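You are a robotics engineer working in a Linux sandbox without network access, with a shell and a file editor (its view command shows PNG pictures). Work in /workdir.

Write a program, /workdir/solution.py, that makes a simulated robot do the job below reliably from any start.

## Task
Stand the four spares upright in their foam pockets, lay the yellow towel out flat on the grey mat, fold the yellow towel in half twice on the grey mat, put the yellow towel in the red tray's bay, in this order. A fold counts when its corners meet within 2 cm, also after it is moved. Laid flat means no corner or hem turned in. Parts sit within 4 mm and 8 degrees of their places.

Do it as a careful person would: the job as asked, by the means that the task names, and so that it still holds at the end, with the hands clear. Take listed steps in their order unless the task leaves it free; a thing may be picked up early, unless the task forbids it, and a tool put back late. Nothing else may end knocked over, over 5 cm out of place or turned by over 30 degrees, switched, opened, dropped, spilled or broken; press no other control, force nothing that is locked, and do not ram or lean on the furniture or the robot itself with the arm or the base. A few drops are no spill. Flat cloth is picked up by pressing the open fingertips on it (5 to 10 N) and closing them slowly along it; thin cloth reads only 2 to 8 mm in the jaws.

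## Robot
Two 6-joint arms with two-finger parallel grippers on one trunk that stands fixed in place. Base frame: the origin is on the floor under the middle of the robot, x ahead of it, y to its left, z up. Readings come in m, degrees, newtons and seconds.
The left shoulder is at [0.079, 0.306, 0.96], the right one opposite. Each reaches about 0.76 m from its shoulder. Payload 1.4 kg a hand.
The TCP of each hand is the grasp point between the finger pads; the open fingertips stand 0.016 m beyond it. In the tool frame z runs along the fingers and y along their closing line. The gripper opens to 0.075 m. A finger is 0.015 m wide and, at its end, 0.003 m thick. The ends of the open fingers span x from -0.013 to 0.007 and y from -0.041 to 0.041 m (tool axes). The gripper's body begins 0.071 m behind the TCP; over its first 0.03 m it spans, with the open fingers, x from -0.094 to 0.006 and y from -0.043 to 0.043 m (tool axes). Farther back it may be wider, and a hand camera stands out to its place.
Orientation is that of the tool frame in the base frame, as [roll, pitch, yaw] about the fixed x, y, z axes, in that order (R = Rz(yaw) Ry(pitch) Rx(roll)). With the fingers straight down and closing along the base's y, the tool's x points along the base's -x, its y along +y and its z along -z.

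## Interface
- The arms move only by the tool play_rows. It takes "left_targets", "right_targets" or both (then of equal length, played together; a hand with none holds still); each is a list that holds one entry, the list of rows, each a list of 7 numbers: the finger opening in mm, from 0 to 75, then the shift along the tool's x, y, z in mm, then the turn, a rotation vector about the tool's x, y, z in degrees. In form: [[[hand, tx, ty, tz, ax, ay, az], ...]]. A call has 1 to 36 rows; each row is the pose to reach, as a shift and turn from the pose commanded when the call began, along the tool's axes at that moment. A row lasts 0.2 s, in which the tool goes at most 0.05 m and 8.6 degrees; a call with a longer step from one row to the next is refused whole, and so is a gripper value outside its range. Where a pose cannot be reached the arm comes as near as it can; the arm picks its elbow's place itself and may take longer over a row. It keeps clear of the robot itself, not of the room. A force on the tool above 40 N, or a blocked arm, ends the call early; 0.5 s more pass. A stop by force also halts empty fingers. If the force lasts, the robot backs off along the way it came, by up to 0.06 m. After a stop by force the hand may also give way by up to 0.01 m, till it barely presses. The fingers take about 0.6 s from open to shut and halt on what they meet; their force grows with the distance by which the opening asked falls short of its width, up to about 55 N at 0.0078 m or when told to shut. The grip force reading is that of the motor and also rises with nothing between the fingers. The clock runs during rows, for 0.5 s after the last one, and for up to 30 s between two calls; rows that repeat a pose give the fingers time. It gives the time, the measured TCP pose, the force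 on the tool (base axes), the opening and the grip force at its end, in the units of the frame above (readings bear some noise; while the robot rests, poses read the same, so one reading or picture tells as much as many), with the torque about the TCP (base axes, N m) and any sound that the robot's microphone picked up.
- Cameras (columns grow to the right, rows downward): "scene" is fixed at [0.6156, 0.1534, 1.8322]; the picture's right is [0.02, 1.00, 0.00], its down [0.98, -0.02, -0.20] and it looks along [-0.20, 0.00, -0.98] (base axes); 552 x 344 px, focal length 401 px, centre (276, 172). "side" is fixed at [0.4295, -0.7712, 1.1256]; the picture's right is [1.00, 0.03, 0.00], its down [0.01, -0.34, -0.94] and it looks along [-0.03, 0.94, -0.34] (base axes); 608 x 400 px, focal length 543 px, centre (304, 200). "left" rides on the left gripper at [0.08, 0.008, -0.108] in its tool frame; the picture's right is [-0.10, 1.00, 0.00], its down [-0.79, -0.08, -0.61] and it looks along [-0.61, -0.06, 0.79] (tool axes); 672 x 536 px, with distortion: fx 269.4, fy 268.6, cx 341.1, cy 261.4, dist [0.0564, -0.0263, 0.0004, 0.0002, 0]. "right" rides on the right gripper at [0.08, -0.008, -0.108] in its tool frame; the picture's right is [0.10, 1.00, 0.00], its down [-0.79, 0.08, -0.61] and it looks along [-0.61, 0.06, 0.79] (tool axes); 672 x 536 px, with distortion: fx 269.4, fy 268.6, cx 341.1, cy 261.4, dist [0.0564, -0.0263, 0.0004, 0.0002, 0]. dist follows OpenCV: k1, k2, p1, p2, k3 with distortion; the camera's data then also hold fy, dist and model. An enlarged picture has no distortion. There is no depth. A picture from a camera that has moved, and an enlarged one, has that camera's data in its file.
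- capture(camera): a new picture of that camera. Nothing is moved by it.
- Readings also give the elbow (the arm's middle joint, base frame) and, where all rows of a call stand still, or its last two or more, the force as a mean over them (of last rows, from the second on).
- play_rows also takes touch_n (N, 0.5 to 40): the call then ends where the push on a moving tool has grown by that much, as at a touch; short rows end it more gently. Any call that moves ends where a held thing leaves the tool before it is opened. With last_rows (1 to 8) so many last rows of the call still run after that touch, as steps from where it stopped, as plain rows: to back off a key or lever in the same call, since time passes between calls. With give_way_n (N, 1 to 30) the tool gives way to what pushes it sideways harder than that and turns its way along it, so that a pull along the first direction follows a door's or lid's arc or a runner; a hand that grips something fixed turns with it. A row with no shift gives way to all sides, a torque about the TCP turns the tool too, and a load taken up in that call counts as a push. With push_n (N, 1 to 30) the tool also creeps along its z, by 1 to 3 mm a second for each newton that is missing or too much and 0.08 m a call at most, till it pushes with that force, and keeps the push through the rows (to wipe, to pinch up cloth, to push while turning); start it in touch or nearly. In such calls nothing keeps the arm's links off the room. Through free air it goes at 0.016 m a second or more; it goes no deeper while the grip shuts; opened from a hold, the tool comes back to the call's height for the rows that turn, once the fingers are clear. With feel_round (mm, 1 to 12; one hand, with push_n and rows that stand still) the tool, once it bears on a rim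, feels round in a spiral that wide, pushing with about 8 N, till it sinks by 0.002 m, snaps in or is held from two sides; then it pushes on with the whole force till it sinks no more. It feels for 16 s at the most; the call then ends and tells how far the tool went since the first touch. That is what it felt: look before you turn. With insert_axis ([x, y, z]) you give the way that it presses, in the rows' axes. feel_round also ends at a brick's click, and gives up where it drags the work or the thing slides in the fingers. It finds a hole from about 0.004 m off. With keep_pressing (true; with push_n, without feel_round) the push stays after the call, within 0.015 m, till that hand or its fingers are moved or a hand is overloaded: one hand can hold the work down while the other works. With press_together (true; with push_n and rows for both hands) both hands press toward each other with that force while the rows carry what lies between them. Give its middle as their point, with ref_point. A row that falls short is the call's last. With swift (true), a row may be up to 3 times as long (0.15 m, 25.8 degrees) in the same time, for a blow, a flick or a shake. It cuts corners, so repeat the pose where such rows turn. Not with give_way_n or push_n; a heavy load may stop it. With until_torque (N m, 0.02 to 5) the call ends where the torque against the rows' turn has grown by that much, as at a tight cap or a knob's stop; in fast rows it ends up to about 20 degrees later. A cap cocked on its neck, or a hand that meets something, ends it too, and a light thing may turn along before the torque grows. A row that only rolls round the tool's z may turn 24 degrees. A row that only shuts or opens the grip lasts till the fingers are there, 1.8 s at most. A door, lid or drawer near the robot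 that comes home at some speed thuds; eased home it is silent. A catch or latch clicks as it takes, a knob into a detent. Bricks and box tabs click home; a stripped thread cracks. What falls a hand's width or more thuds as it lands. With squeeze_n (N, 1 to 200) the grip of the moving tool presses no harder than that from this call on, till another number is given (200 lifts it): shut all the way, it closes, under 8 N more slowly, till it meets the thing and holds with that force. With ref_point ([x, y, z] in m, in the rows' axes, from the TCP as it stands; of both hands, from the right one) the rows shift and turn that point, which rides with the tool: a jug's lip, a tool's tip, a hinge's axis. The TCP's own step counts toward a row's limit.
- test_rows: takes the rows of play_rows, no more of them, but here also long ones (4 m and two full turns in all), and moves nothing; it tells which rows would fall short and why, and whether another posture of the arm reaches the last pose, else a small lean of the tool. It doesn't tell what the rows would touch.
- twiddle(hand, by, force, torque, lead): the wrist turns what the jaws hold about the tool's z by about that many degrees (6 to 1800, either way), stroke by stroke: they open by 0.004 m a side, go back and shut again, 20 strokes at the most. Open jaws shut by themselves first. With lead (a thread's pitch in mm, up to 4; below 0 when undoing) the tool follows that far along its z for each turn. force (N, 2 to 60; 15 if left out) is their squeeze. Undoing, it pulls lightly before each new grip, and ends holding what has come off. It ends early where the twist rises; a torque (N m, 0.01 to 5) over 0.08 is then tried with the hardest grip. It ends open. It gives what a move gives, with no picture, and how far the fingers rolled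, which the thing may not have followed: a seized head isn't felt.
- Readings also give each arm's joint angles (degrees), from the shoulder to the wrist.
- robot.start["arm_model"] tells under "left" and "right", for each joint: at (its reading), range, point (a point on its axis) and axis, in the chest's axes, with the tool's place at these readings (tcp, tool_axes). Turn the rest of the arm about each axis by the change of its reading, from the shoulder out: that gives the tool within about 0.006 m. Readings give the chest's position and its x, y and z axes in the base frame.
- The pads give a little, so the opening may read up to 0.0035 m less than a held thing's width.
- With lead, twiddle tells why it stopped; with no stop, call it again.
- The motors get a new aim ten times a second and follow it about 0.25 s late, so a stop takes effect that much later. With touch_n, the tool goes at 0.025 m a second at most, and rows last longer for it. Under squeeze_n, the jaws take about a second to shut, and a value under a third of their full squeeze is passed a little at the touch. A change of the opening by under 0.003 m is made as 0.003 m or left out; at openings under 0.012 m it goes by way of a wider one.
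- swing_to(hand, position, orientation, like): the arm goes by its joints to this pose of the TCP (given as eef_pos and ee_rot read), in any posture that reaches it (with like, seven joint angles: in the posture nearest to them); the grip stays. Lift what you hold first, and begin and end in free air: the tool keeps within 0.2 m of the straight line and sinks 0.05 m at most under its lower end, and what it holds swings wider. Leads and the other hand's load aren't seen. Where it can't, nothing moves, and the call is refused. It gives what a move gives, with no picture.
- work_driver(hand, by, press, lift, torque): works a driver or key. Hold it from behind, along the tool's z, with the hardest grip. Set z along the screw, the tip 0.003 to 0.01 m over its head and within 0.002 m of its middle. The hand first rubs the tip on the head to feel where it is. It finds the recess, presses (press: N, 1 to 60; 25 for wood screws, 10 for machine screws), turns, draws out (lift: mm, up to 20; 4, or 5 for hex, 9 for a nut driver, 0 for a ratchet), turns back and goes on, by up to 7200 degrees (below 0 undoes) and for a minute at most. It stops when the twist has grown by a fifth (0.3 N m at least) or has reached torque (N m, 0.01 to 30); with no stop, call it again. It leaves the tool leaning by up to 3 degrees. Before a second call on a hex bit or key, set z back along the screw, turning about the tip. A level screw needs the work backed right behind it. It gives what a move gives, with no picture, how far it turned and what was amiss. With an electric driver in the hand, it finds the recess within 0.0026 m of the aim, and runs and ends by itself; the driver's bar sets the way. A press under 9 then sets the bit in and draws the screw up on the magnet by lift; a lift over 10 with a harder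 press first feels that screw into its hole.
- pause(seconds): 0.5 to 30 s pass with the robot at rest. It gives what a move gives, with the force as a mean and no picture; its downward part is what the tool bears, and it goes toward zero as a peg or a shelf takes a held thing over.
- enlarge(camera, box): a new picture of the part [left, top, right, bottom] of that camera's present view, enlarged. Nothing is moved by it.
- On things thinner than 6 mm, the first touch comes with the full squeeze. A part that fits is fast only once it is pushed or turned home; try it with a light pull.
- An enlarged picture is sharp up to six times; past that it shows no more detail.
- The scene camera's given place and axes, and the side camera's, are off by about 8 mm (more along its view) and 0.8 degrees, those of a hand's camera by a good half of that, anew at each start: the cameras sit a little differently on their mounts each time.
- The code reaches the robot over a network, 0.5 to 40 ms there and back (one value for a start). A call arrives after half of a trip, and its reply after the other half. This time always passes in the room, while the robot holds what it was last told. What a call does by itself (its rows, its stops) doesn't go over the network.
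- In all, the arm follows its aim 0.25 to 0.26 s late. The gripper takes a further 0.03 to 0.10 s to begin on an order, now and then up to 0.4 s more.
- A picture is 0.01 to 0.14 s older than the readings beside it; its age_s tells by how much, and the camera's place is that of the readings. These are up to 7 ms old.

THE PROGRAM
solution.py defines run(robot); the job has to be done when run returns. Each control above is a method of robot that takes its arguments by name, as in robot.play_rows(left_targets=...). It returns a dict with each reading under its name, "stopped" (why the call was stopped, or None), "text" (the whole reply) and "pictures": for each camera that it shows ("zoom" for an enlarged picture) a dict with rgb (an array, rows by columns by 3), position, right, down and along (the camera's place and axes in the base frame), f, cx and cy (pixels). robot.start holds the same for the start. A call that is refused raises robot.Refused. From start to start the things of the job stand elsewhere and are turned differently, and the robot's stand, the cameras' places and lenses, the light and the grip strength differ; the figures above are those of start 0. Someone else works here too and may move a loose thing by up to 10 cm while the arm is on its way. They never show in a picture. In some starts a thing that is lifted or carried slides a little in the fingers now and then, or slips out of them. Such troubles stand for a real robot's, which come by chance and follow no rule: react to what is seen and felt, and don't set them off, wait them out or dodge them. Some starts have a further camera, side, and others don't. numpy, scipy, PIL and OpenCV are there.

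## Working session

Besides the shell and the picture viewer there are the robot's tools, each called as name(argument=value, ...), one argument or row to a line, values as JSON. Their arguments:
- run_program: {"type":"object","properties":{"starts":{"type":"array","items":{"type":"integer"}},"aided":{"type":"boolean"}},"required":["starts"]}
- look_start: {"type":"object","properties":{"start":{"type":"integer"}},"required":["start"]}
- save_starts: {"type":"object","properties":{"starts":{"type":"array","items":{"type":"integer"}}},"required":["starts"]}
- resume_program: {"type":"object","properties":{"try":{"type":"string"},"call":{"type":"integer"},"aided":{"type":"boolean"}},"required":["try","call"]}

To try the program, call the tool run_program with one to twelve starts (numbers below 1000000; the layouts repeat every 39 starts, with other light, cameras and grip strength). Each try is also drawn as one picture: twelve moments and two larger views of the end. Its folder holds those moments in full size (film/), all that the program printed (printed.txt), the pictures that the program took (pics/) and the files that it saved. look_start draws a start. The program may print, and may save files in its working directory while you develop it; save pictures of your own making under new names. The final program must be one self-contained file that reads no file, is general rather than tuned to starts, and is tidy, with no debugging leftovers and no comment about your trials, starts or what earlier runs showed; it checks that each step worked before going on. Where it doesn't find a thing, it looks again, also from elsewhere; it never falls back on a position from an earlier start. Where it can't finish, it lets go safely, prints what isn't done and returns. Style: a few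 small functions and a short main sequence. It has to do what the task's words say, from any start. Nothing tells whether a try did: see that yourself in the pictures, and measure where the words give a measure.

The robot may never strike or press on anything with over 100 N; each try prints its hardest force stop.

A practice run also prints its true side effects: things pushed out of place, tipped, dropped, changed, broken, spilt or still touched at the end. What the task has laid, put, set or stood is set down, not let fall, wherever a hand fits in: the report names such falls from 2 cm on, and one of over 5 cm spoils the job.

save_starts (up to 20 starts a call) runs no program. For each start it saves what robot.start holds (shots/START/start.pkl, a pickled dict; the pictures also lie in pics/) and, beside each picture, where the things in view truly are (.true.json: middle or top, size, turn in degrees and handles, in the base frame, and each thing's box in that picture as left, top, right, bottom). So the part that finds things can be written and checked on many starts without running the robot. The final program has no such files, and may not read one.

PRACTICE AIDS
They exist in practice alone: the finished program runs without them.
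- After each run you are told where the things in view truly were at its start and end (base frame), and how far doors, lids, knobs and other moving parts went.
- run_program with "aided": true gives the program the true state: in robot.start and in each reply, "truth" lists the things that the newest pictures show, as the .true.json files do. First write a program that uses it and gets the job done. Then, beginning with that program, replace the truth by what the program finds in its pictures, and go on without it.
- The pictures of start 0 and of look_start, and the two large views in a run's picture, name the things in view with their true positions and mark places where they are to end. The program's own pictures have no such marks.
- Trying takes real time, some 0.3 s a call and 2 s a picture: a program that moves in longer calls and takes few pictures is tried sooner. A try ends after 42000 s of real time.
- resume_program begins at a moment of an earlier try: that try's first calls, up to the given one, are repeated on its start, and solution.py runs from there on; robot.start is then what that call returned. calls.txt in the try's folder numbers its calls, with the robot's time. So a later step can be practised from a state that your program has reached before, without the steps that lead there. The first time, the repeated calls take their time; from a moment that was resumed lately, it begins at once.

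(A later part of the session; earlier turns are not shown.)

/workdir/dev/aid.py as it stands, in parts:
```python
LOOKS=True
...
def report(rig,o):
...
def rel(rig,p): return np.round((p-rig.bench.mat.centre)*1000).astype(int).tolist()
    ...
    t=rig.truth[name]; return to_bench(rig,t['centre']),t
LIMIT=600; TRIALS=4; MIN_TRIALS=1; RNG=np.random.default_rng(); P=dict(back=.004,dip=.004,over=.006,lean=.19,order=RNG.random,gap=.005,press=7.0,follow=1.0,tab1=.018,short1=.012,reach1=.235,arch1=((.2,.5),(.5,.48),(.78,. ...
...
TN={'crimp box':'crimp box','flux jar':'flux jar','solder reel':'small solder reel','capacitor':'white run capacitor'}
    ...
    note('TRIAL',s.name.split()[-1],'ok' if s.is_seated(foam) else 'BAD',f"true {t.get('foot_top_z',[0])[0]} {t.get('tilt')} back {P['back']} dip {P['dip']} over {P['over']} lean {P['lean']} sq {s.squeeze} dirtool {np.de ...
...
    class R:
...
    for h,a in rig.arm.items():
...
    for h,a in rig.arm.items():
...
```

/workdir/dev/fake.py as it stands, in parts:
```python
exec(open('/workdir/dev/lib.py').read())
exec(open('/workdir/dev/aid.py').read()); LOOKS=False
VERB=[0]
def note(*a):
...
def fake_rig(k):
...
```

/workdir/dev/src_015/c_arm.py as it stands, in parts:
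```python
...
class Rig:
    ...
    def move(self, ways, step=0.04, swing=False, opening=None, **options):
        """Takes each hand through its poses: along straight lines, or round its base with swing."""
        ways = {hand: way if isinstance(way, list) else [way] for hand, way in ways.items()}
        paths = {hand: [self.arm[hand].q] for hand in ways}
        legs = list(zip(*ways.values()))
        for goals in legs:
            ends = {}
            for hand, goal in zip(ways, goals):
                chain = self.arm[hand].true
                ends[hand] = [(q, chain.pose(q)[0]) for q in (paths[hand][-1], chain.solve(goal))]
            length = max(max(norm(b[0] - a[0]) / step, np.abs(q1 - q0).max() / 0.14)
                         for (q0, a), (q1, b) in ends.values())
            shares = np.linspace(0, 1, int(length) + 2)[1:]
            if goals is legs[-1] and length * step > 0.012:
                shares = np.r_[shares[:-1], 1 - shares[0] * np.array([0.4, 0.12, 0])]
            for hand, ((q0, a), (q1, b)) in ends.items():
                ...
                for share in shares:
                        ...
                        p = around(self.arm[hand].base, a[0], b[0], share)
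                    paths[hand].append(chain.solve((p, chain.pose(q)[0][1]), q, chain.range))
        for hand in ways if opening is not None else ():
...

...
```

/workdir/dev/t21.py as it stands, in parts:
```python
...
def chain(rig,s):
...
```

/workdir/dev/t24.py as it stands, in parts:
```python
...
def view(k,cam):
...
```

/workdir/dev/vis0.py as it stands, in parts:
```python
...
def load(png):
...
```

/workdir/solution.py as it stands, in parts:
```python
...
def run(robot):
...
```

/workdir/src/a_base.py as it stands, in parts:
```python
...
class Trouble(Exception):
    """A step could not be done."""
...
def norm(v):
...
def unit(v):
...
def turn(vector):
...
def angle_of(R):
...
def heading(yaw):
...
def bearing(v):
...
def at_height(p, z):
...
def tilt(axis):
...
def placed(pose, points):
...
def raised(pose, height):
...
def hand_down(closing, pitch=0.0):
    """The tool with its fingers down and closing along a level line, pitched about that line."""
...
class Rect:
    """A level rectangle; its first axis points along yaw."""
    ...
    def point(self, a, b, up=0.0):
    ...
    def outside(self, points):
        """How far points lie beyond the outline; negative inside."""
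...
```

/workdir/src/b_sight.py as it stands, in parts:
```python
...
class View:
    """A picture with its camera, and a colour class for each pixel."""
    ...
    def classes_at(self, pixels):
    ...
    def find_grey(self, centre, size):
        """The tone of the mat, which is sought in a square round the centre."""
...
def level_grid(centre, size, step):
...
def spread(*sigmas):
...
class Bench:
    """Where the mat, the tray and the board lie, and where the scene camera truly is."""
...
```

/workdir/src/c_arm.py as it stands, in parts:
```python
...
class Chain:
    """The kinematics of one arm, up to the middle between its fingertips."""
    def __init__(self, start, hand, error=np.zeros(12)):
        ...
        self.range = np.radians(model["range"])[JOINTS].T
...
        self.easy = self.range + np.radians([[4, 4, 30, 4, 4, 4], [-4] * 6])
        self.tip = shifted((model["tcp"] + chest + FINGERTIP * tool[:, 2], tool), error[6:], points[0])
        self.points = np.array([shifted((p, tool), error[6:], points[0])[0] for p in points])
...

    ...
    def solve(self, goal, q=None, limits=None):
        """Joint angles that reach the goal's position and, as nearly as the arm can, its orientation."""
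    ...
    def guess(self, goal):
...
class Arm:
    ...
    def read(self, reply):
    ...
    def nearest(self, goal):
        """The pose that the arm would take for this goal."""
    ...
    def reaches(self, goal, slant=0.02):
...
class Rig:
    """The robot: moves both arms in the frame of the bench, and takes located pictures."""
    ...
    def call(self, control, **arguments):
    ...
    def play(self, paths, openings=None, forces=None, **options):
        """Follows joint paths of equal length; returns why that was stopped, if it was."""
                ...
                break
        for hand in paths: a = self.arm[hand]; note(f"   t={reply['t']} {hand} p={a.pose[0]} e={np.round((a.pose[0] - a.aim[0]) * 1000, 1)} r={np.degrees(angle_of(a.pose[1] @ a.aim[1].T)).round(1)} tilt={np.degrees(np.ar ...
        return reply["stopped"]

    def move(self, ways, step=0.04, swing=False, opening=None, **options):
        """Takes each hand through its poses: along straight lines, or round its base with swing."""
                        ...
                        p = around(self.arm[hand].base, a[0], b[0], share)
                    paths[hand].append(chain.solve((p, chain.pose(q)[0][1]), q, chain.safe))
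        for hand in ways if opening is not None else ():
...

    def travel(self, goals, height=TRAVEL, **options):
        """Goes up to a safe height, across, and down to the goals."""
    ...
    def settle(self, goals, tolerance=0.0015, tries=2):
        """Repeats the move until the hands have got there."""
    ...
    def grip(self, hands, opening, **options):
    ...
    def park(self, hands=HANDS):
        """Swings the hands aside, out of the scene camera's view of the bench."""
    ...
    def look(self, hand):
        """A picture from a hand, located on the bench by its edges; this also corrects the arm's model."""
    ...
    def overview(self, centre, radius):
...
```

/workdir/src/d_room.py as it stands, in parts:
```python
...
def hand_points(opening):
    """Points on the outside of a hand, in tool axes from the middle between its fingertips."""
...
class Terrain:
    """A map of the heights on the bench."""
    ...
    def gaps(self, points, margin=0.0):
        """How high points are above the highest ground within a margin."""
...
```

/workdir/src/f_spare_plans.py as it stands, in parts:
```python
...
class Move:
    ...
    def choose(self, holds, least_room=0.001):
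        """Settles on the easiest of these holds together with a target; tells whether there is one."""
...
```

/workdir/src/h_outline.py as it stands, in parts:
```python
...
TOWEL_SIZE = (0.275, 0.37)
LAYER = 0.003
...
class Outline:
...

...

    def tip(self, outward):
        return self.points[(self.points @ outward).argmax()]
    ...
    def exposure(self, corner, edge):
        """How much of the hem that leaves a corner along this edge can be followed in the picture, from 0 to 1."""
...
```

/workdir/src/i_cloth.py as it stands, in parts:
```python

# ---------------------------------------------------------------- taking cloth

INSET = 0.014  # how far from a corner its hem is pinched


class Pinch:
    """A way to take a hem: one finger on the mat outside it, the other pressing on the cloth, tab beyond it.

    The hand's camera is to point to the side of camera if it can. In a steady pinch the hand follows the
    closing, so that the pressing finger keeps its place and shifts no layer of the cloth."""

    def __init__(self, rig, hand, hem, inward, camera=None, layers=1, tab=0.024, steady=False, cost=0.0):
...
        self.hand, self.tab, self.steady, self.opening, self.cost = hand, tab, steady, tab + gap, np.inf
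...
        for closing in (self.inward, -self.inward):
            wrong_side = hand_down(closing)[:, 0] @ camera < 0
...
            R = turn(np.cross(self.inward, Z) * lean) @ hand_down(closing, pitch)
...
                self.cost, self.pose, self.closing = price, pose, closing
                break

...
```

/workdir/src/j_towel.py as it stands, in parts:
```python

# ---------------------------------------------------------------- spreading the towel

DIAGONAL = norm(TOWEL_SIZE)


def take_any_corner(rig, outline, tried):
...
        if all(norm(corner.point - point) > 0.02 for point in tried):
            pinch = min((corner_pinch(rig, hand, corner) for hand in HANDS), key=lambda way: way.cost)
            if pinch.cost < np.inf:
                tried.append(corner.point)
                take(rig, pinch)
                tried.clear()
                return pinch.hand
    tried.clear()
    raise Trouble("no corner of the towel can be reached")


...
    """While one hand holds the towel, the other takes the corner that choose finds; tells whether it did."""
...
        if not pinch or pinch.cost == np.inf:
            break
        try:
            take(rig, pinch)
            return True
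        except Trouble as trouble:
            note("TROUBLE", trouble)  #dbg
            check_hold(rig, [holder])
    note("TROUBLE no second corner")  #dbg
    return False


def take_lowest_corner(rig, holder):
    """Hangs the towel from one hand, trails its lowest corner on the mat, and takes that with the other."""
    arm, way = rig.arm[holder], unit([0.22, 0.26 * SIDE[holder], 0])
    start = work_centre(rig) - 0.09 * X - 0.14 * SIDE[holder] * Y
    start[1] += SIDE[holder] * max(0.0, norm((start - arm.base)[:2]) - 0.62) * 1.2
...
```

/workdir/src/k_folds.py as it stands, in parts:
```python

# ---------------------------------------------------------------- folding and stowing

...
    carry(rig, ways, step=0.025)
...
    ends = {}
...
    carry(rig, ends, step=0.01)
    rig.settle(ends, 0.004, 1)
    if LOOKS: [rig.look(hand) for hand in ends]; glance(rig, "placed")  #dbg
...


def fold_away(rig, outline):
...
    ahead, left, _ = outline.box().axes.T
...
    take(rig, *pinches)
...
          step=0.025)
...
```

View /workdir/v/a.png

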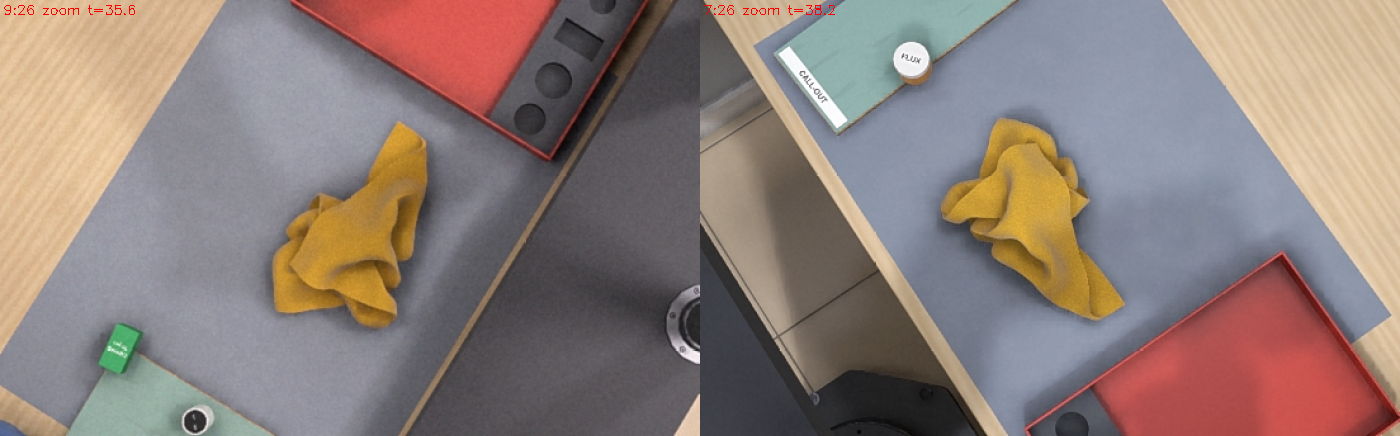

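```bash
cd /workdir; python3 - <<'EOF'
def sub(f,a,b,n=1):
    s=open(f).read(); assert s.count(a)>=1,(f,a); open(f,'w').write(s.replace(a,b) if n==0 else s.replace(a,b,n))
def cut(f,a,b,new):
    s=open(f).read(); i=s.index(a); j=s.index(b,i) if b else len(s); open(f,'w').write(s[:i]+new+s[j:])
f='src/c_arm.py'
sub(f,'''        self.easy = self.range + np.radians([[4, 4, 30, 4, 4, 4], [-4] * 6])
''','''        self.safe = self.range + np.radians([[1, 1, 20, 1, 1, 1], [-1] * 6])
        self.easy = self.range + np.radians([[4, 4, 30, 4, 4, 4], [-4] * 6])
''')
sub(f,"chain.pose(q)[0][1]), q, chain.range))","chain.pose(q)[0][1]), q, chain.safe))")
f='src/h_outline.py'
sub(f,'''    def tip(self, outward):''','''    def bulk(self, point):
        """How much of the ground round a point the towel covers."""
        near = level_grid(point, (0.2, 0.2), 0.005)
        near = near[np.linalg.norm(near - point, axis=2) < 0.1]
        return np.mean(self.view.classes_at(self.view.project(near)) == YELLOW)

    def tip(self, outward):''')
open('src/i_cloth.py','w').write('''

# ---------------------------------------------------------------- taking cloth

INSET = 0.014  # how far from a corner its hem is pinched


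class Pinch:
    """A way to take a hem: one finger on the mat outside it, the other pressing on the cloth, tab beyond it.

    The hand's camera is to point to the side of camera if it can. In a steady pinch the hand follows the
    closing, so that the pressing finger keeps its place and shifts no layer of the cloth."""

    def __init__(self, rig, hand, hem, inward, camera=None, layers=1, tab=0.024, steady=False, cost=0.0):
        arm, gap = rig.arm[hand], P["gap"] if steady else 0.011
        self.hand, self.tab, self.steady, self.opening, self.cost = hand, tab, steady, tab + gap, np.inf
        self.inward = unit(at_height(inward, 0))
        self.hem = at_height(hem, rig.terrain.at(hem + 0.01 * self.inward))
        camera, ways = arm.base - self.hem if camera is None else camera, []
        for closing in (self.inward, -self.inward):
            wrong_side = hand_down(closing)[:, 0] @ camera < 0
            for pitch, lean in itertools.product(np.arange(-5, 6) * 0.14, (0, 0.1, 0.2, -0.1)):
                ways.append((cost + abs(pitch) + 3 * abs(lean) + wrong_side, closing, pitch, lean))
        for price, closing, pitch, lean in sorted(ways, key=first):
            lean += np.arctan2(layers * LAYER, self.opening)
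            R = turn(np.cross(self.inward, Z) * lean) @ hand_down(closing, pitch)
            up = np.sin(lean) * self.opening / 2 + abs(np.sin(pitch)) * 0.008
            pose = self.hem + self.inward * (tab - gap) / 2 + up * Z, R
            room = rig.terrain.gaps(placed(pose, hand_points(round(self.opening, 3))), 0.002).min()
            if room > -0.006 and arm.reaches(pose) and arm.reaches((pose[0] + 0.02 * (self.inward + Z), R), 0.06):
                self.cost, self.pose, self.closing = price, pose, closing
                break

    def check(self, view):
        """Makes sure by the hand's view that the towel is still there; a steady pinch takes its hem from it."""
        steps = np.arange(-0.025, 0.025, 0.0005)
        yellow = view.classes_at(view.project(self.hem + LAYER * Z + np.outer(steps, self.inward))) == YELLOW
        note("   hem", round(steps[yellow.argmax()] * 1000, 1), yellow.mean().round(2))  #dbg
        if not yellow.any() or self.steady and yellow.all():
            raise Trouble("the towel is not where it was seen")
        if self.steady and abs(steps[yellow.argmax()]) < 0.012:
            shift = steps[yellow.argmax()] * self.inward
            self.hem, self.pose = self.hem + shift, (self.pose[0] + shift, self.pose[1])


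def hem_pinch(rig, hand, corner, edge, **options):
    """The pinch of one of a corner's edges, close to the corner."""
    inward = corner.inward - edge * (corner.inward @ edge)
    return Pinch(rig, hand, corner.point + INSET * edge, inward, **options)


def corner_pinch(rig, hand, corner):
    """The easiest way for this hand to take the corner."""
    ways = [Pinch(rig, hand, corner.point, corner.inward, tab=0.03)]
    if ways[0].cost > 0.3:
        ways += [hem_pinch(rig, hand, corner, edge, cost=0.15) for edge in corner.edges]
    return min(ways, key=lambda pinch: pinch.cost)


def holds_cloth(arm):
    return arm.opening == 0 and arm.width > 0.0009


def check_hold(rig, hands):
    if not all(holds_cloth(rig.arm[hand]) for hand in hands):
        raise Trouble("the towel is not in the fingers")


def close_on_cloth(rig, pinches):
    """Presses the open fingers down and closes them slowly."""
    steps = int((max(pinch.opening for pinch in pinches) - 0.014) / 0.004) + 1
    press = np.r_[0.5, 0.85, np.linspace(0.9, 1.1, steps + 4)][:, None] * -P["press"] * Z
    paths, openings = {}, {}
    for pinch in pinches:
        arm, (p, R) = rig.arm[pinch.hand], pinch.pose
        low = at_height(p, min(p[2], arm.pose[0][2]) - 0.0015)
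        widths = np.r_[[pinch.opening] * 2, np.linspace(pinch.opening, 0.014, steps + 1), 0, 0, 0]
        follow = pinch.steady * P["follow"] * (pinch.opening - np.maximum(widths, 0.006)) / 2
        paths[pinch.hand] = [arm.true.solve((low + s * pinch.inward, R), arm.q, arm.true.safe) for s in follow]
        openings[pinch.hand] = widths
    rig.play(paths, openings, {hand: press for hand in paths})
    rig.grip(list(paths), 0.0, squeeze_n=200)


def take(rig, *pinches):
    """Carries out pinches and lifts the cloth a little."""
    if any(pinch.cost == np.inf for pinch in pinches):
        raise Trouble("the towel's hem cannot be reached")

    def above(height):
        return {pinch.hand: raised(pinch.pose, height) for pinch in pinches}

    for pinch in pinches:
        rig.arm[pinch.hand].opening = pinch.opening
        note("pinch", pinch.hand, rel(rig, pinch.hem), pinch.inward, round(pinch.cost, 2), pinch.steady, pinch.tab)  #dbg
    rig.travel(above(0.06), squeeze_n=200)
    for pinch in pinches:
        pinch.check(rig.look(pinch.hand))
    rig.move(above(0.025), step=0.025)
    rig.settle(above(0.025), 0.004, 1)
    if any(norm(rig.arm[hand].pose[0] - goal[0]) > 0.02 for hand, goal in above(0.025).items()):
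        raise Trouble("the hand did not get to the towel's hem")
    rig.move(above(0.0), step=0.007)
    if LOOKS and pinches[0].steady: [rig.look(p.hand) for p in pinches]  #dbg
    close_on_cloth(rig, pinches)
    if LOOKS and pinches[0].steady: [rig.look(p.hand) for p in pinches]; glance(rig, "closed")  #dbg
    rig.move({p.hand: (rig.arm[p.hand].pose[0] + 0.03 * Z + 0.012 * p.inward, p.pose[1]) for p in pinches}, 0.015)
    if not all(holds_cloth(rig.arm[pinch.hand]) for pinch in pinches):
        rig.move(above(0.012), step=0.015)
        let_go(rig, {pinch.hand: -pinch.inward for pinch in pinches})
        raise Trouble("the pinch missed the towel")


def carry(rig, ways, step=0.03):
    if rig.move(ways, step):
        check_hold(rig, ways)
        raise Trouble("a move with the towel was stopped")
    check_hold(rig, ways)


def let_go(rig, outward):
    """Opens the hands a little and takes them up and outward, so that the ends that they held lie down."""
    rig.grip(list(outward), max(rig.arm[hand].width for hand in outward) + 0.013)
    ways = {}
    for hand, direction in outward.items():
        p, R = rig.arm[hand].pose[0], rig.arm[hand].aim[1]
        ways[hand] = [(p + out * direction + up * Z, R) for out, up in ((0.008, 0.014), (0.02, 0.035), (0.02, 0.06))]
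    rig.move(ways, step=0.015)


def put_down(rig):
    """Lowers whatever part of the towel is still held onto the middle of the mat, and lets go."""
    holding = [hand for hand in HANDS if holds_cloth(rig.arm[hand])]
    for hand in holding[:1]:
        rig.grip([OTHER[hand]], 0.03)
        rig.park([OTHER[hand]])
        (p, R), middle = rig.arm[hand].pose, work_centre(rig) - 0.03 * X
        rig.move({hand: [(at_height(p, max(p[2], TABLE + 0.3)), R), (middle - 0.08 * SIDE[hand] * Y + 0.42 * Z, R),
                         (middle + 0.12 * SIDE[hand] * Y + 0.025 * Z, R)]})
        let_go(rig, {hand: SIDE[hand] * Y})


def work_centre(rig):
    """Where the towel is to lie: on the mat, between the tray and the board, as near the robot as there is room."""
    bench = rig.bench
    near = max(0.30, bench.mat.corners()[:, 0].min() + 0.02)
    y = (bench.tray.corners()[:, 1].max() + bench.board.corners()[:, 1].min()) / 2
    return np.array([near + TOWEL_SIZE[0] / 2, y, TABLE])


def see_towel(rig, free=HANDS):
    """Parks the free hands and finds the towel's outline, in a view that holds all of it."""
    rig.park(free)
    outline = Outline(rig.overview(work_centre(rig) - 0.03 * X, 0.27))
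    if not outline.view.holds(outline.view.project(outline.points), 3).all():
        outline = Outline(rig.overview(Outline(rig.overview(work_centre(rig), 0.5)).box().centre, 0.27))
    report(rig, outline)  #dbg
    return outline
''')
open('src/j_towel.py','w').write('''

# ---------------------------------------------------------------- spreading the towel

DIAGONAL = norm(TOWEL_SIZE)


def take_any_corner(rig, outline, tried):
    """Takes the crisp corner that juts out most and has not been tried; returns the hand."""
    for corner in sorted(outline.corners()[:8], key=lambda c: c.flaw + 20 * outline.bulk(c.point)):
        if all(norm(corner.point - point) > 0.02 for point in tried):
            pinch = min((corner_pinch(rig, hand, corner) for hand in HANDS), key=lambda way: way.cost)
            if pinch.cost < np.inf:
                tried.append(corner.point)
                take(rig, pinch)
                tried.clear()
                return pinch.hand
    tried.clear()
    raise Trouble("no corner of the towel can be reached")


def take_second_corner(rig, holder, choose, outline=None):
    """While one hand holds the towel, the other takes the corner that choose finds; tells whether it did."""
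    for _ in range(2):
        corner = choose(outline or see_towel(rig, [OTHER[holder]]))
        pinch, outline = corner and corner_pinch(rig, OTHER[holder], corner), None
        if not pinch or pinch.cost == np.inf:
            break
        try:
            take(rig, pinch)
            return True
        except Trouble as trouble:
            note("TROUBLE", trouble)  #dbg
            check_hold(rig, [holder])
    note("TROUBLE no second corner")  #dbg
    return False


def take_lowest_corner(rig, holder):
    """Hangs the towel from one hand, trails its lowest corner on the mat, and takes that with the other."""
    arm, way = rig.arm[holder], unit([0.22, 0.26 * SIDE[holder], 0])
    start = work_centre(rig) - 0.09 * X - 0.14 * SIDE[holder] * Y
    start[1] += SIDE[holder] * max(0.0, norm((start - arm.base)[:2]) - 0.62) * 1.2
    R = hand_down(way * SIDE[holder])

    def lowest(outline):
        return min(outline.corners(), key=lambda corner: corner.point @ way + 0.015 * min(corner.flaw, 4))

    rig.park([OTHER[holder]])
    for length in (DIAGONAL, 0.37):
        rise = [(at_height(arm.pose[0], max(arm.pose[0][2], TABLE + 0.15)), arm.aim[1]),
                (at_height(work_centre(rig), TABLE + 0.35), R), (start + (length + 0.015) * Z, R)]
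        carry(rig, {holder: rise}, step=0.04)
        trail = ((0.08, 0.04), (0.2, 0.13), (0.36, 0.31))
        carry(rig, {holder: [(start + ahead * way + (length - down) * Z, R) for ahead, down in trail]})
        outline = see_towel(rig, [])
        note("trail", round(length, 2), round((arm.pose[0] - lowest(outline).point) @ way, 3), round(lowest(outline).flaw, 1))  #dbg
        if (arm.pose[0] - lowest(outline).point) @ way > 0.24:
            break
    return take_second_corner(rig, holder, lowest, outline)


def long_hem(outline, end):
    """The corner whose long hem runs to this end of the towel's diagonal, with that hem's exposure."""
    found = []
    for corner in outline.corners():
        line = at_height(end - corner.point, 0)
        edge = max(corner.edges, key=lambda e: e @ line)
        if corner.flaw < 3.5 and 0.26 < norm(line) < 0.41 and edge @ unit(line) > 0.86 and line[0] > 0.07:
            found.append((outline.exposure(corner, edge), corner))
    note("hems", end, [(round(float(s), 2), c.point[:2].round(3).tolist()) for s, c in found])  #dbg
    return max(found, key=first, default=(0.7, None))


def take_upper_flap(rig, line):
    """Lays down the towel that hangs by its diagonal, and changes one grip for the corner of the upper flap.

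    Returns the hand that kept its grip, and whether the other has the corner."""
    line.lay(0.2, 0.055, lean=0.35)
    outline = see_towel(rig, [])
    holder = max(HANDS, key=lambda hand: long_hem(outline, rig.arm[hand].pose[0])[0])
    rig.grip([OTHER[holder]], 0.03)
    return holder, take_second_corner(rig, holder, lambda seen: long_hem(seen, rig.arm[holder].pose[0])[1])


def take_long_side(rig, outline):
    """Takes both ends of a long side if the towel lies nearly open; tells whether it did."""
    corners, pairs = outline.corners() if outline.area > 0.65 * np.prod(TOWEL_SIZE) else [], []
    for a, b in itertools.permutations(corners, 2):
        line = a.point - b.point
        if line[1] > 0.15 and -0.07 < norm(line) - TOWEL_SIZE[1] < 0.02:
            along = {"left": max(a.edges, key=lambda e: -e @ line), "right": max(b.edges, key=lambda e: e @ line)}
            if min(-along["left"] @ unit(line), along["right"] @ unit(line)) > 0.88:
                pinches = [hem_pinch(rig, hand, corner, along[hand], camera=-along[hand])
                           for hand, corner in zip(HANDS, (a, b))]
                pairs.append((a.flaw + b.flaw + 3 * sum(pinch.cost for pinch in pinches), pinches))
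    cost, pinches = min(pairs, key=first, default=(np.inf, None))
    if cost < 12:
        take(rig, *pinches)
    return cost < 12


class Line:
    """The towel hanging from both hands, pulled taut between them."""

    def __init__(self, rig):
        self.rig, self.centre = rig, work_centre(rig) - TOWEL_SIZE[0] / 2 * X
        line = rig.arm["left"].pose[0] - rig.arm["right"].pose[0]
        square = turn(Z * (np.pi / 2 - bearing(line)))
        self.turns = {hand: hand_down(square @ rig.arm[hand].aim[1][:, 1]) for hand in HANDS}
        self.span, top = max(0.22, norm(line) - 0.02), TOWEL_SIZE[0] + 0.02
        rising = {hand: (at_height(arm.pose[0], max(arm.pose[0][2], TABLE + 0.12)), arm.aim[1])
                  for hand, arm in rig.arm.items()}
        carry(rig, {hand: [rising[hand], self.pose(hand, -0.02, top)] for hand in HANDS})
        while self.span < DIAGONAL and self.gap() > self.span - 0.011:
            self.span += 0.022
            carry(rig, {hand: self.pose(hand, -0.02, top) for hand in HANDS})
        note("stretch", round(self.span, 3), round(self.gap(), 3), [np.degrees(bearing(R[:, 1])).round() for R in self.turns.values()])  #dbg
        self.span = self.gap() - 0.003

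    def gap(self):
        return norm(self.rig.arm["left"].pose[0] - self.rig.arm["right"].pose[0])

    def pose(self, hand, ahead, height, lean=0.0):
        place = self.centre + [ahead, SIDE[hand] * self.span / 2, height]
        return place, turn(-SIDE[hand] * lean * X) @ self.turns[hand]

    def lay(self, depth, end_height, lean=0.0):
        """Draws the hands away from the robot and down, so that cloth of this depth settles behind them."""
        way = [(-0.05, depth + 0.02), (0.01, depth - 0.015), (0.55 * depth, 0.48 * depth),
               (depth - 0.02, 0.022 + end_height, lean), (depth, end_height, lean)]
        carry(self.rig, {hand: [self.pose(hand, *point) for point in way] for hand in HANDS})


def find_long_side(rig, holder):
    """From a hold anywhere on the towel, works on until the hands hold a long side; returns its line."""
    misses = 0
    for _ in range(6):
        taken = take_lowest_corner(rig, holder)
        line = taken and Line(rig)
        if taken and line.span > 0.39:
            holder, taken = take_upper_flap(rig, line)
            line = taken and Line(rig)
            if taken and 0.29 < line.span < 0.385:
                return line
        if not taken:
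            misses += 1
            if misses == 2:
                break
        elif 0.325 < line.span < 0.385:
            return line
        else:
            rig.grip([holder], 0.03)
            holder = OTHER[holder]
    raise Trouble("no long side of the towel was found")


def spread_towel(rig, outline, tried):
    """Hangs the towel up by a long side and lays it out on the mat."""
    line = Line(rig) if take_long_side(rig, outline) else find_long_side(rig, take_any_corner(rig, outline, tried))
    line.lay(TOWEL_SIZE[0] - 0.02, 0.008)
    let_go(rig, {hand: X for hand in HANDS})


def lies_flat(rig, outline):
    """Whether the towel shows as its full rectangle, with four crisp corners, on the mat and square to the robot."""
    box, corners = outline.box(), outline.corners()[:4]
    missing = max(min(norm(corner.point - point) for corner in corners) for point in box.corners())
    note("flat?", box.size, round(np.degrees(box.yaw), 1), round(outline.area / np.prod(TOWEL_SIZE), 3), round(missing, 4), [round(float(c.flaw), 1) for c in corners], rig.bench.mat.outside(outline.points).max().round(4), box.centre - work_centre(rig))  #dbg
    return (outline.area > 0.985 * np.prod(TOWEL_SIZE) and missing < 0.017 and corners[-1].flaw < 1.7
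            and abs(box.yaw) < 0.14 and np.abs(box.size - TOWEL_SIZE - 0.006).max() < 0.014
            and rig.bench.mat.outside(outline.points).max() < 0.003)
''')
open('src/k_folds.py','w').write('''

# ---------------------------------------------------------------- folding and stowing

def lay_over(rig, goals, across, layers):
    """Carries the held cloth across in an arch and lets go of it at the goals, which follow the hem beneath."""
    ways, tops = {}, {}
    for hand, (b, R, _) in goals.items():
        a = at_height(rig.arm[hand].pose[0], TABLE)
        a = b - max(P["reach%d" % layers], (b - a) @ across) * across
        arch = [(a + (b - a) * along + P["reach%d" % layers] * up * Z, R) for along, up in P["arch%d" % layers]]
        ways[hand] = [pose for pose in arch if (pose[0] - rig.arm[hand].pose[0]) @ across > 0]
    carry(rig, ways, step=0.025)
    glance(rig, "arched")  #dbg
    ends = {}
    for hand, (b, R, hem) in goals.items():
        seen = Outline(rig.look(hand), TABLE + layers * LAYER).points
        seen = seen[np.abs(np.cross(seen - b, across)[:, 2]) < 0.04]
        shift = (seen @ across).max(initial=-np.inf) - hem @ across
        note("   beneath", hand, round(shift * 1000, 1))  #dbg
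        ends[hand] = b + (shift if abs(shift) < 0.025 else 0) * across + (0.005 + 2 * layers * LAYER) * Z, R
    carry(rig, ends, step=0.01)
    rig.settle(ends, 0.004, 1)
    if LOOKS: [rig.look(hand) for hand in ends]; glance(rig, "placed")  #dbg
    let_go(rig, {hand: across for hand in ends})


def fold_away(rig, outline):
    """Lifts the near long side, draws the towel toward the robot, and lays that side on the far one."""
    ahead, left, _ = outline.box().axes.T
    near, far = ({hand: outline.tip(SIDE[hand] * left + sign * ahead) for hand in HANDS} for sign in (-1, 1))
    pinches = [Pinch(rig, hand, outline.nearest(near[hand] - INSET * SIDE[hand] * left), ahead, SIDE[hand] * left,
                     tab=P["tab1"], steady=True) for hand in HANDS]
    take(rig, *pinches)
    span = norm(rig.arm["left"].pose[0] - rig.arm["right"].pose[0])
    drawn = work_centre(rig) + [-TOWEL_SIZE[0] / 2 - 0.035, 0, 0.13]
    turns = {pinch.hand: hand_down(X * np.sign(pinch.closing[0])) for pinch in pinches}
    carry(rig, {hand: [(drawn + [out, SIDE[hand] * span / 2, 0], turns[hand]) for out in (0.07, 0)] for hand in HANDS},
          step=0.025)
    outline, goals = Outline(rig.overview(work_centre(rig) - 0.08 * X, 0.24)), {}
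    glance(rig, "drawn")  #dbg
    ends = {hand: outline.tip(SIDE[hand] * Y + 1.5 * X) for hand in HANDS}
    if abs(norm(ends["left"] - ends["right"]) - TOWEL_SIZE[1] - 0.006) > 0.02:
        raise Trouble("the towel's far corners are not in view")
    left = unit(ends["left"] - ends["right"])
    ahead, middle = np.cross(left, Z), at_height((ends["left"] + ends["right"]) / 2, TABLE)
    for hand in HANDS:
        goal = middle + SIDE[hand] * (span / 2 + 0.002) * left - P["short1"] * ahead
        goals[hand] = goal, turn(Z * bearing(ahead)) @ turns[hand], ends[hand]
        note("FOLD", hand, "start", rel(rig, near[hand]), "end", rel(rig, ends[hand]), "b", rel(rig, goal), "w", rig.arm[hand].width)  #dbg
    lay_over(rig, goals, ahead, 1)


def fold_across(rig, outline):
    """Folds the left end of the strip onto the right one."""
    ahead, left, _ = outline.box().axes.T
    start, end = outline.tip(ahead + left), outline.tip(ahead - left)
    pinch = Pinch(rig, "left", outline.nearest(start - P["inset2"] * ahead), -left, layers=2, tab=P["tab2"], steady=True)
    take(rig, pinch)
    hem = outline.nearest(end - P["inset2"] * ahead)
    goal = at_height(hem, TABLE) + P["short2"] * left + P["aside2"] * ahead
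    note("FOLD left start", rel(rig, start), "end", rel(rig, end), "b", rel(rig, goal), "w", rig.arm["left"].width)  #dbg
    lay_over(rig, {"left": (goal, hand_down(pinch.closing), hem)}, -left, 2)


def stow(rig, outline):
    """Takes the folded towel where its folds meet and lays it in the bay."""
    box, bay = outline.box(), rig.bench.bay
    inward = box.axes @ heading(P["angle3"])
    hem = outline.nearest(box.point(-box.size[0] / 2, box.size[1] / 2 - P["inset3"]))
    pinch = Pinch(rig, "right", hem, inward, None, 4, P["tab3"], steady=True)
    take(rig, pinch)
    note("STOW w", rig.arm["right"].width, P)  #dbg
    held = pinch.hem + 0.6 * pinch.tab * inward
    way = unit(at_height(box.centre - held, 0))
    depth, R = (box.corners() - held) @ way, hand_down(pinch.closing)
    depth, spin = depth.max(), turn(Z * (bay.yaw - box.yaw + P["spin3"]))
    goal, back = bay.centre + spin @ at_height(held - box.centre, 0), spin @ way
    high = depth + 0.05
    lifting = [(held + depth * (ahead * way + up * Z), R) for ahead, up in ((0.3, 0.45), (0.65, 0.85))]
    carry(rig, {"right": lifting + [(held + 0.8 * depth * way + (high + 0.03) * Z, R)]}, step=0.025)
    carry(rig, {"right": (goal + 0.9 * depth * back + high * Z, spin @ R)}, step=0.025)
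    if LOOKS: rig.look("right"); glance(rig, "hanging")  #dbg
    laying = ((0.9, 1.03), (0.55, 0.72), (0.1, 0.25))
    carry(rig, {"right": [(goal + depth * (ahead * back + up * Z), spin @ R) for ahead, up in laying]
                + [(goal + 0.016 * Z, spin @ R)]}, step=0.02)
    if LOOKS: rig.look("right"); glance(rig, "placed")  #dbg
    let_go(rig, {"right": -spin @ inward})
''')
sub('dev/aid.py',"lean=.19,order=RNG.random)","""lean=.19,order=RNG.random,gap=.005,press=7.0,follow=1.0,tab1=.018,short1=.012,reach1=.235,arch1=((.2,.5),(.5,.48),(.78,.3),(.93,.15)),
  inset2=.06,tab2=.026,short2=.018,aside2=0.0,reach2=.33,arch2=((.2,.3),(.5,.5),(.75,.38),(.93,.14)),angle3=-.8,inset3=0.0,tab3=.04,spin3=0.0)""")
open('dev/aid.py','a').write('''def revive(robot,run,n):
    """A rig for a resumed try, from the n-th kept view of that run."""
    k=pickle.load(open(glob.glob(f'/workdir/runs/{run}/v{n:03d}_*.pkl')[0],'rb')); now=robot.start; r=copy.copy(robot)
    class R:
        start=pickle.load(open(f"/workdir/shots/{run.split('start')[1]}/start.pkl",'rb'))
        def __getattr__(s,name): return getattr(robot,name)
    rig=Rig(R()); B=rig.bench=Bench.__new__(Bench); B.eye=k['bench']['eye']; rig.kept=n; rig.truth=k['truth']; rig.t=k['t']
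    for name in ('mat','tray','board'): setattr(B,name,Rect(*k['bench'][name]))
    v=View(rig.scene,B.eye); B.grey=v.find_grey(B.mat.centre,0.42)
    for h,a in rig.arm.items():
        a.error=k['arms'][h]['error']; a.true=Chain(a.start,h,a.error[:12]); a.doubt=spread([.005]*6,[.002]*3,[.002]*3,[.0005]*3,[.002]*3)
    rig.call('pause',seconds=0.5)
    for h,a in rig.arm.items():
        p,Rm=a.command=raised(a.reading,0.005); a.opening=a.width
        rig.call('swing_to',hand=h,position=(p-FINGERTIP*Rm[:,2]).tolist(),like=a.angles,orientation=Rotation.from_matrix(Rm).as_euler('xyz',degrees=True).tolist()); a.aim=a.pose; a.q_seen=a.q
    rig.terrain=Terrain(B,rig.spares); return rig
''')
EOF
cat > dev/t5.py <<'EOF'
exec(open('/workdir/dev/fake.py').read())
RealOutline=Outline; SH=[None]
class V:
    def project(s,p): return p
    def holds(s,p,m): return np.array([True])
def Outline(view,height=0):
    P=SH[0]; P=np.array(P() if callable(P) else P); P=np.c_[P[:,:2],np.full(len(P),TABLE+LAYER)]; o=RealOutline.__new__(RealOutline); ring=np.vstack([P,P[:1]])
    a=np.cross(P,np.roll(P,-1,0))[:,2].sum()/2; ring=ring[::int(np.sign(a))]; o.area=abs(a); o.view=V(); o.bulk=lambda p:0
    way=np.r_[0,np.cumsum(np.linalg.norm(np.diff(ring,axis=0),axis=1))]; o.points=np.transpose([np.interp(np.arange(0,way[-1],0.002),way,c) for c in ring.T]); o.centre=o.points.mean(0); o.exposure=lambda c,e:np.random.rand(); return o
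def glance(*a): pass
Pinch.check=lambda s,v:None
spans=[]
def kite():
    h=[h for h in HANDS if holds_cloth(rig.arm[h])][0]; sg=SIDE[h]; tip=rig.arm[h].pose[0][:2]-0.3*unit([0.22,0.26*sg])
    return tip+np.array([(0,0),(0,.1),(.1,.2),(.15,.15),(.1,0)])*[1,sg]
gap0=Line.gap
def gap(s):
    if not hasattr(s,'lim'): s.lim=spans.pop(0)
    return min(gap0(s),s.lim)
Line.gap=gap
tu=take_upper_flap
def take_upper_flap(rig,line):
    SH[0]=w+np.array([(.06,-.22),(.06,.22),(-.15,.07),(-.1,.0),(-.15,-.07)]); return tu(rig,line)
tl=take_lowest_corner
def take_lowest_corner(rig,h):
    SH[0]=kite; return tl(rig,h)
def fa(rig,o):
    SH[0]=Rect(W-(.07,0,0),0.02,(.14,.378)).corners(); fold_away(rig,o)
for k in map(int,sys.argv[1:]):
    rig=fake_rig(k); rig.terrain=Terrain(rig.bench,rig.spares); M=rig.bench.mat.centre[:2]; W=work_centre(rig); w=W[:2]; print('=====',k,M,W)
    spans[:]=[0.23,0.46,0.35,0.35]
    try:
        for shape,f in ((M+np.array([(-.028,-.164),(-.02,-.09),(0.02,0),(0,.08),(-.1,.07),(-.12,0),(-.1,-.15)]),lambda r,o:spread_towel(r,o,[])),(Rect(W,0.2,(.275,.37)).corners(),lambda r,o:spread_towel(r,o,[])),(Rect(W,0.02,(.28,.378)).corners(),fa),(Rect(W+(-.06,0,0),0.02,(.14,.378)).corners(),fold_across),(Rect(W+(-.06,-.09,0),0.02,(.14,.19)).corners(),stow)):
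            SH[0]=shape; f(rig,see_towel(rig))
    except Trouble as e: print('END',e)
    print('time',rig.t)
EOF
python3 dev/t5.py 14 0 17 2>&1 | grep -v -E "^(TOWEL|hems)" | cut -c1-150
```

```text
/workdir/src/c_arm.py:224: RuntimeWarning: invalid value encountered in arccos
  for hand in paths: a = self.arm[hand]; note(f"   t={reply['t']} {hand} p={a.pose[0]} e={np.round((a.pose[0] - a.aim[0]) * 1000, 1)} r={np.degrees(an
===== 14 [0.39  0.235] [0.4375 0.2337 0.735 ]
pinch left [-28, -164, 0] [-0.5936  0.8048  0.    ] 0.0 False 0.03
trail 0.46 0.3 0.0
pinch right [-4, -95, 0] [0.7071 0.7071 0.    ] 0.3 False 0.03
stretch 0.315 0.23 [np.float64(89.0), np.float64(-95.0)]
trail 0.46 0.3 0.0
pinch left [-4, -42, 0] [ 0.7071 -0.7071  0.    ] 0.0 False 0.03
stretch 0.476 0.46 [np.float64(94.0), np.float64(89.0)]
pinch right [-102, -71, 0] [0.9864 0.1644 0.    ] 0.14 False 0.03
stretch 0.376 0.35 [np.float64(127.0), np.float64(-138.0)]
pinch left [-121, 139, 0] [0.9801 0.1987 0.    ] 0.0 False 0.024
pinch right [-53, -196, 0] [0.9801 0.1987 0.    ] 0.0 False 0.024
stretch 0.37 0.35 [np.float64(-0.0), np.float64(180.0)]
pinch left [-96, 171, 0] [0.9998 0.02   0.    ] 0.0 True 0.018
pinch right [-89, -179, 0] [0.9998 0.02   0.    ] 0.0 True 0.018
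FOLD left start [-96, 185, 3] end [44, 189, 3] b [32, 178, 0] w 0.003
FOLD right start [-89, -193, 3] end [51, -189, 3] b [39, -178, 0] w 0.003
pinch left [-6, 188, 0] [ 0.02   -0.9998  0.    ] 0.0 True 0.026
FOLD left start [54, 189, 3] end [61, -189, 3] b [1, -172, 0] w 0.003
pinch right [-84, 2, 0] [ 0.7109 -0.7033  0.    ] 0.56 True 0.04
STOW w 0.003 {'back': 0.004, 'dip': 0.004, 'over': 0.006, 'lean': 0.19, 'order': <bound method Generator.random of Generator(PCG64) at 0x7FBDF6308660>
time 249.1
===== 0 [0.54  0.185] [0.4725 0.1875 0.735 ]
pinch left [-28, -164, 0] [-0.5936  0.8048  0.    ] 0.28 False 0.03
trail 0.46 0.3 0.0
pinch right [-119, -92, 0] [0.7071 0.7071 0.    ] 0.3 False 0.03
stretch 0.315 0.23 [np.float64(90.0), np.float64(-94.0)]
trail 0.46 0.3 0.0
pinch left [-119, -6, 0] [ 0.7071 -0.7071  0.    ] 0.0 False 0.03
stretch 0.478 0.46 [np.float64(94.0), np.float64(88.0)]
pinch left [-217, -67, 0] [0.9864 0.1644 0.    ] 0.0 False 0.03
stretch 0.374 0.35 [np.float64(-41.0), np.float64(37.0)]
pinch left [-236, 143, 0] [0.9801 0.1987 0.    ] 0.0 False 0.024
pinch right [-168, -192, 0] [0.9801 0.1987 0.    ] 0.0 False 0.024
stretch 0.372 0.35 [np.float64(0.0), np.float64(-180.0)]
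pinch left [-211, 175, 0] [0.9998 0.02   0.    ] 0.0 True 0.018
pinch right [-204, -175, 0] [0.9998 0.02   0.    ] 0.0 True 0.018
FOLD left start [-211, 189, 3] end [-71, 193, 3] b [-83, 183, 0] w 0.003
FOLD right start [-204, -189, 3] end [-64, -185, 3] b [-76, -176, 0] w 0.003
pinch left [-121, 192, 0] [ 0.02   -0.9998  0.    ] 0.0 True 0.026
FOLD left start [-61, 193, 3] end [-54, -185, 3] b [-114, -168, 0] w 0.003
pinch right [-199, 6, 0] [ 0.7109 -0.7033  0.    ] 0.42 True 0.04
STOW w 0.003 {'back': 0.004, 'dip': 0.004, 'over': 0.006, 'lean': 0.19, 'order': <bound method Generator.random of Generator(PCG64) at 0x7FBDF6308660>
time 258.3
===== 17 [0.54  0.085] [0.4725 0.0859 0.735 ]
pinch right [-28, -164, 0] [-0.5936  0.8048  0.    ] 0.14 False 0.03
trail 0.46 0.3 0.0
pinch left [-119, 95, 0] [ 0.7071 -0.7071  0.    ] 0.0 False 0.03
stretch 0.302 0.23 [np.float64(94.0), np.float64(88.0)]
trail 0.46 0.3 0.0
pinch right [-119, -93, 0] [0.7071 0.7071 0.    ] 0.0 False 0.03
stretch 0.465 0.46 [np.float64(90.0), np.float64(85.0)]
pinch right [-217, 71, 0] [ 0.9864 -0.1644  0.    ] 0.14 False 0.03
  UNREACHED left [0.535  0.3144 0.855 ] 0.006
stretch 0.381 0.35 [np.float64(139.0), np.float64(-140.0)]
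pinch left [-236, 141, 0] [0.9801 0.1987 0.    ] 0.0 False 0.024
pinch right [-168, -194, 0] [0.9801 0.1987 0.    ] 0.0 False 0.024
stretch 0.373 0.35 [np.float64(1.0), np.float64(-179.0)]
pinch left [-211, 173, 0] [0.9998 0.02   0.    ] 0.0 True 0.018
pinch right [-204, -177, 0] [0.9998 0.02   0.    ] 0.0 True 0.018
FOLD left start [-211, 187, 3] end [-71, 191, 3] b [-83, 179, 0] w 0.003
FOLD right start [-204, -191, 3] end [-64, -187, 3] b [-76, -175, 0] w 0.003
pinch left [-121, 190, 0] [ 0.02   -0.9998  0.    ] 0.0 True 0.026
FOLD left start [-61, 191, 3] end [-54, -187, 3] b [-114, -170, 0] w 0.003
pinch right [-199, 4, 0] [ 0.7109 -0.7033  0.    ] 0.0 True 0.04
STOW w 0.003 {'back': 0.004, 'dip': 0.004, 'over': 0.006, 'lean': 0.19, 'order': <bound method Generator.random of Generator(PCG64) at 0x7FBDF6308660>
  UNREACHED right [ 0.4379 -0.0397  0.9154] 0.016
  UNREACHED right [ 0.4564 -0.0656  1.0272] 0.015
time 252.0
```

```bash
cd /workdir; python3 - <<'EOF'
def sub(f,a,b,n=1):
    s=open(f).read(); assert s.count(a)>=1,(f,a); open(f,'w').write(s.replace(a,b) if n==0 else s.replace(a,b,n))
sub('src/j_towel.py','''        self.turns = {hand: hand_down(square @ rig.arm[hand].aim[1][:, 1]) for hand in HANDS}
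''','''        closings = {hand: unit(at_height(square @ rig.arm[hand].aim[1][:, 1], 0)) for hand in HANDS}
        self.turns = {hand: hand_down(c[0] * X if abs(c[0]) > 0.42 else c) for hand, c in closings.items()}
''')
sub('src/c_arm.py','np.degrees(np.arccos(-a.pose[1][2, 2]))','np.degrees(tilt(-a.pose[1][:, 2]))')
sub('src/k_folds.py','note("STOW w", rig.arm["right"].width, P)','note("STOW w", rig.arm["right"].width, {k: v for k, v in P.items() if k.endswith("3")})')
EOF
python3 - <<'EOF'
exec(open('/workdir/dev/fake.py').read())
rig=fake_rig(17); a=rig.arm['right']
for c in (1,-1):
  for p in ([0.4379,-0.0397,0.9154],[0.4564,-0.0656,1.0272],[.36,.05,.8]):
    g=(np.array(p),hand_down(c*unit([.71,-.7,0]))); q=a.true.solve(g); P_,R=a.true.pose(q)[0]; print(c,np.degrees(a.true.guess(g)).round(),np.degrees(q).round(),norm(P_-g[0]).__round__(4),np.degrees(norm(angle_of(R@g[1].T))).round())
rig=fake_rig(17); a=rig.arm['left']; g=(np.array([0.535,0.3144,0.855]),hand_down(unit([.98,-.16,0])))
EOF
```

```text
1 [ 35.  45.  80.  50.  90. 169.] [ 23.  45.  58.  84.  72. 114.] 0.0001 46.0
1 [ 31.  45.  80.  50.  90. 165.] [ 19.  31.  56.  84.  74. 114.] 0.0001 45.0
1 [  49.   45.   80.   50.   90. -176.] [  62.   54.   70.   66.  112. -114.] 0.0001 52.0
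-1 [ 35.  45.  80.  50.  90. -11.] [36. 56. 32. 84. 95.  5.] 0.0159 17.0
-1 [ 31.  45.  80.  50.  90. -15.] [33. 41. 32. 84. 98.  5.] 0.015 31.0
-1 [49. 45. 80. 50. 90.  4.] [49. 62. 47. 70. 90.  4.] 0.0 0.0
```

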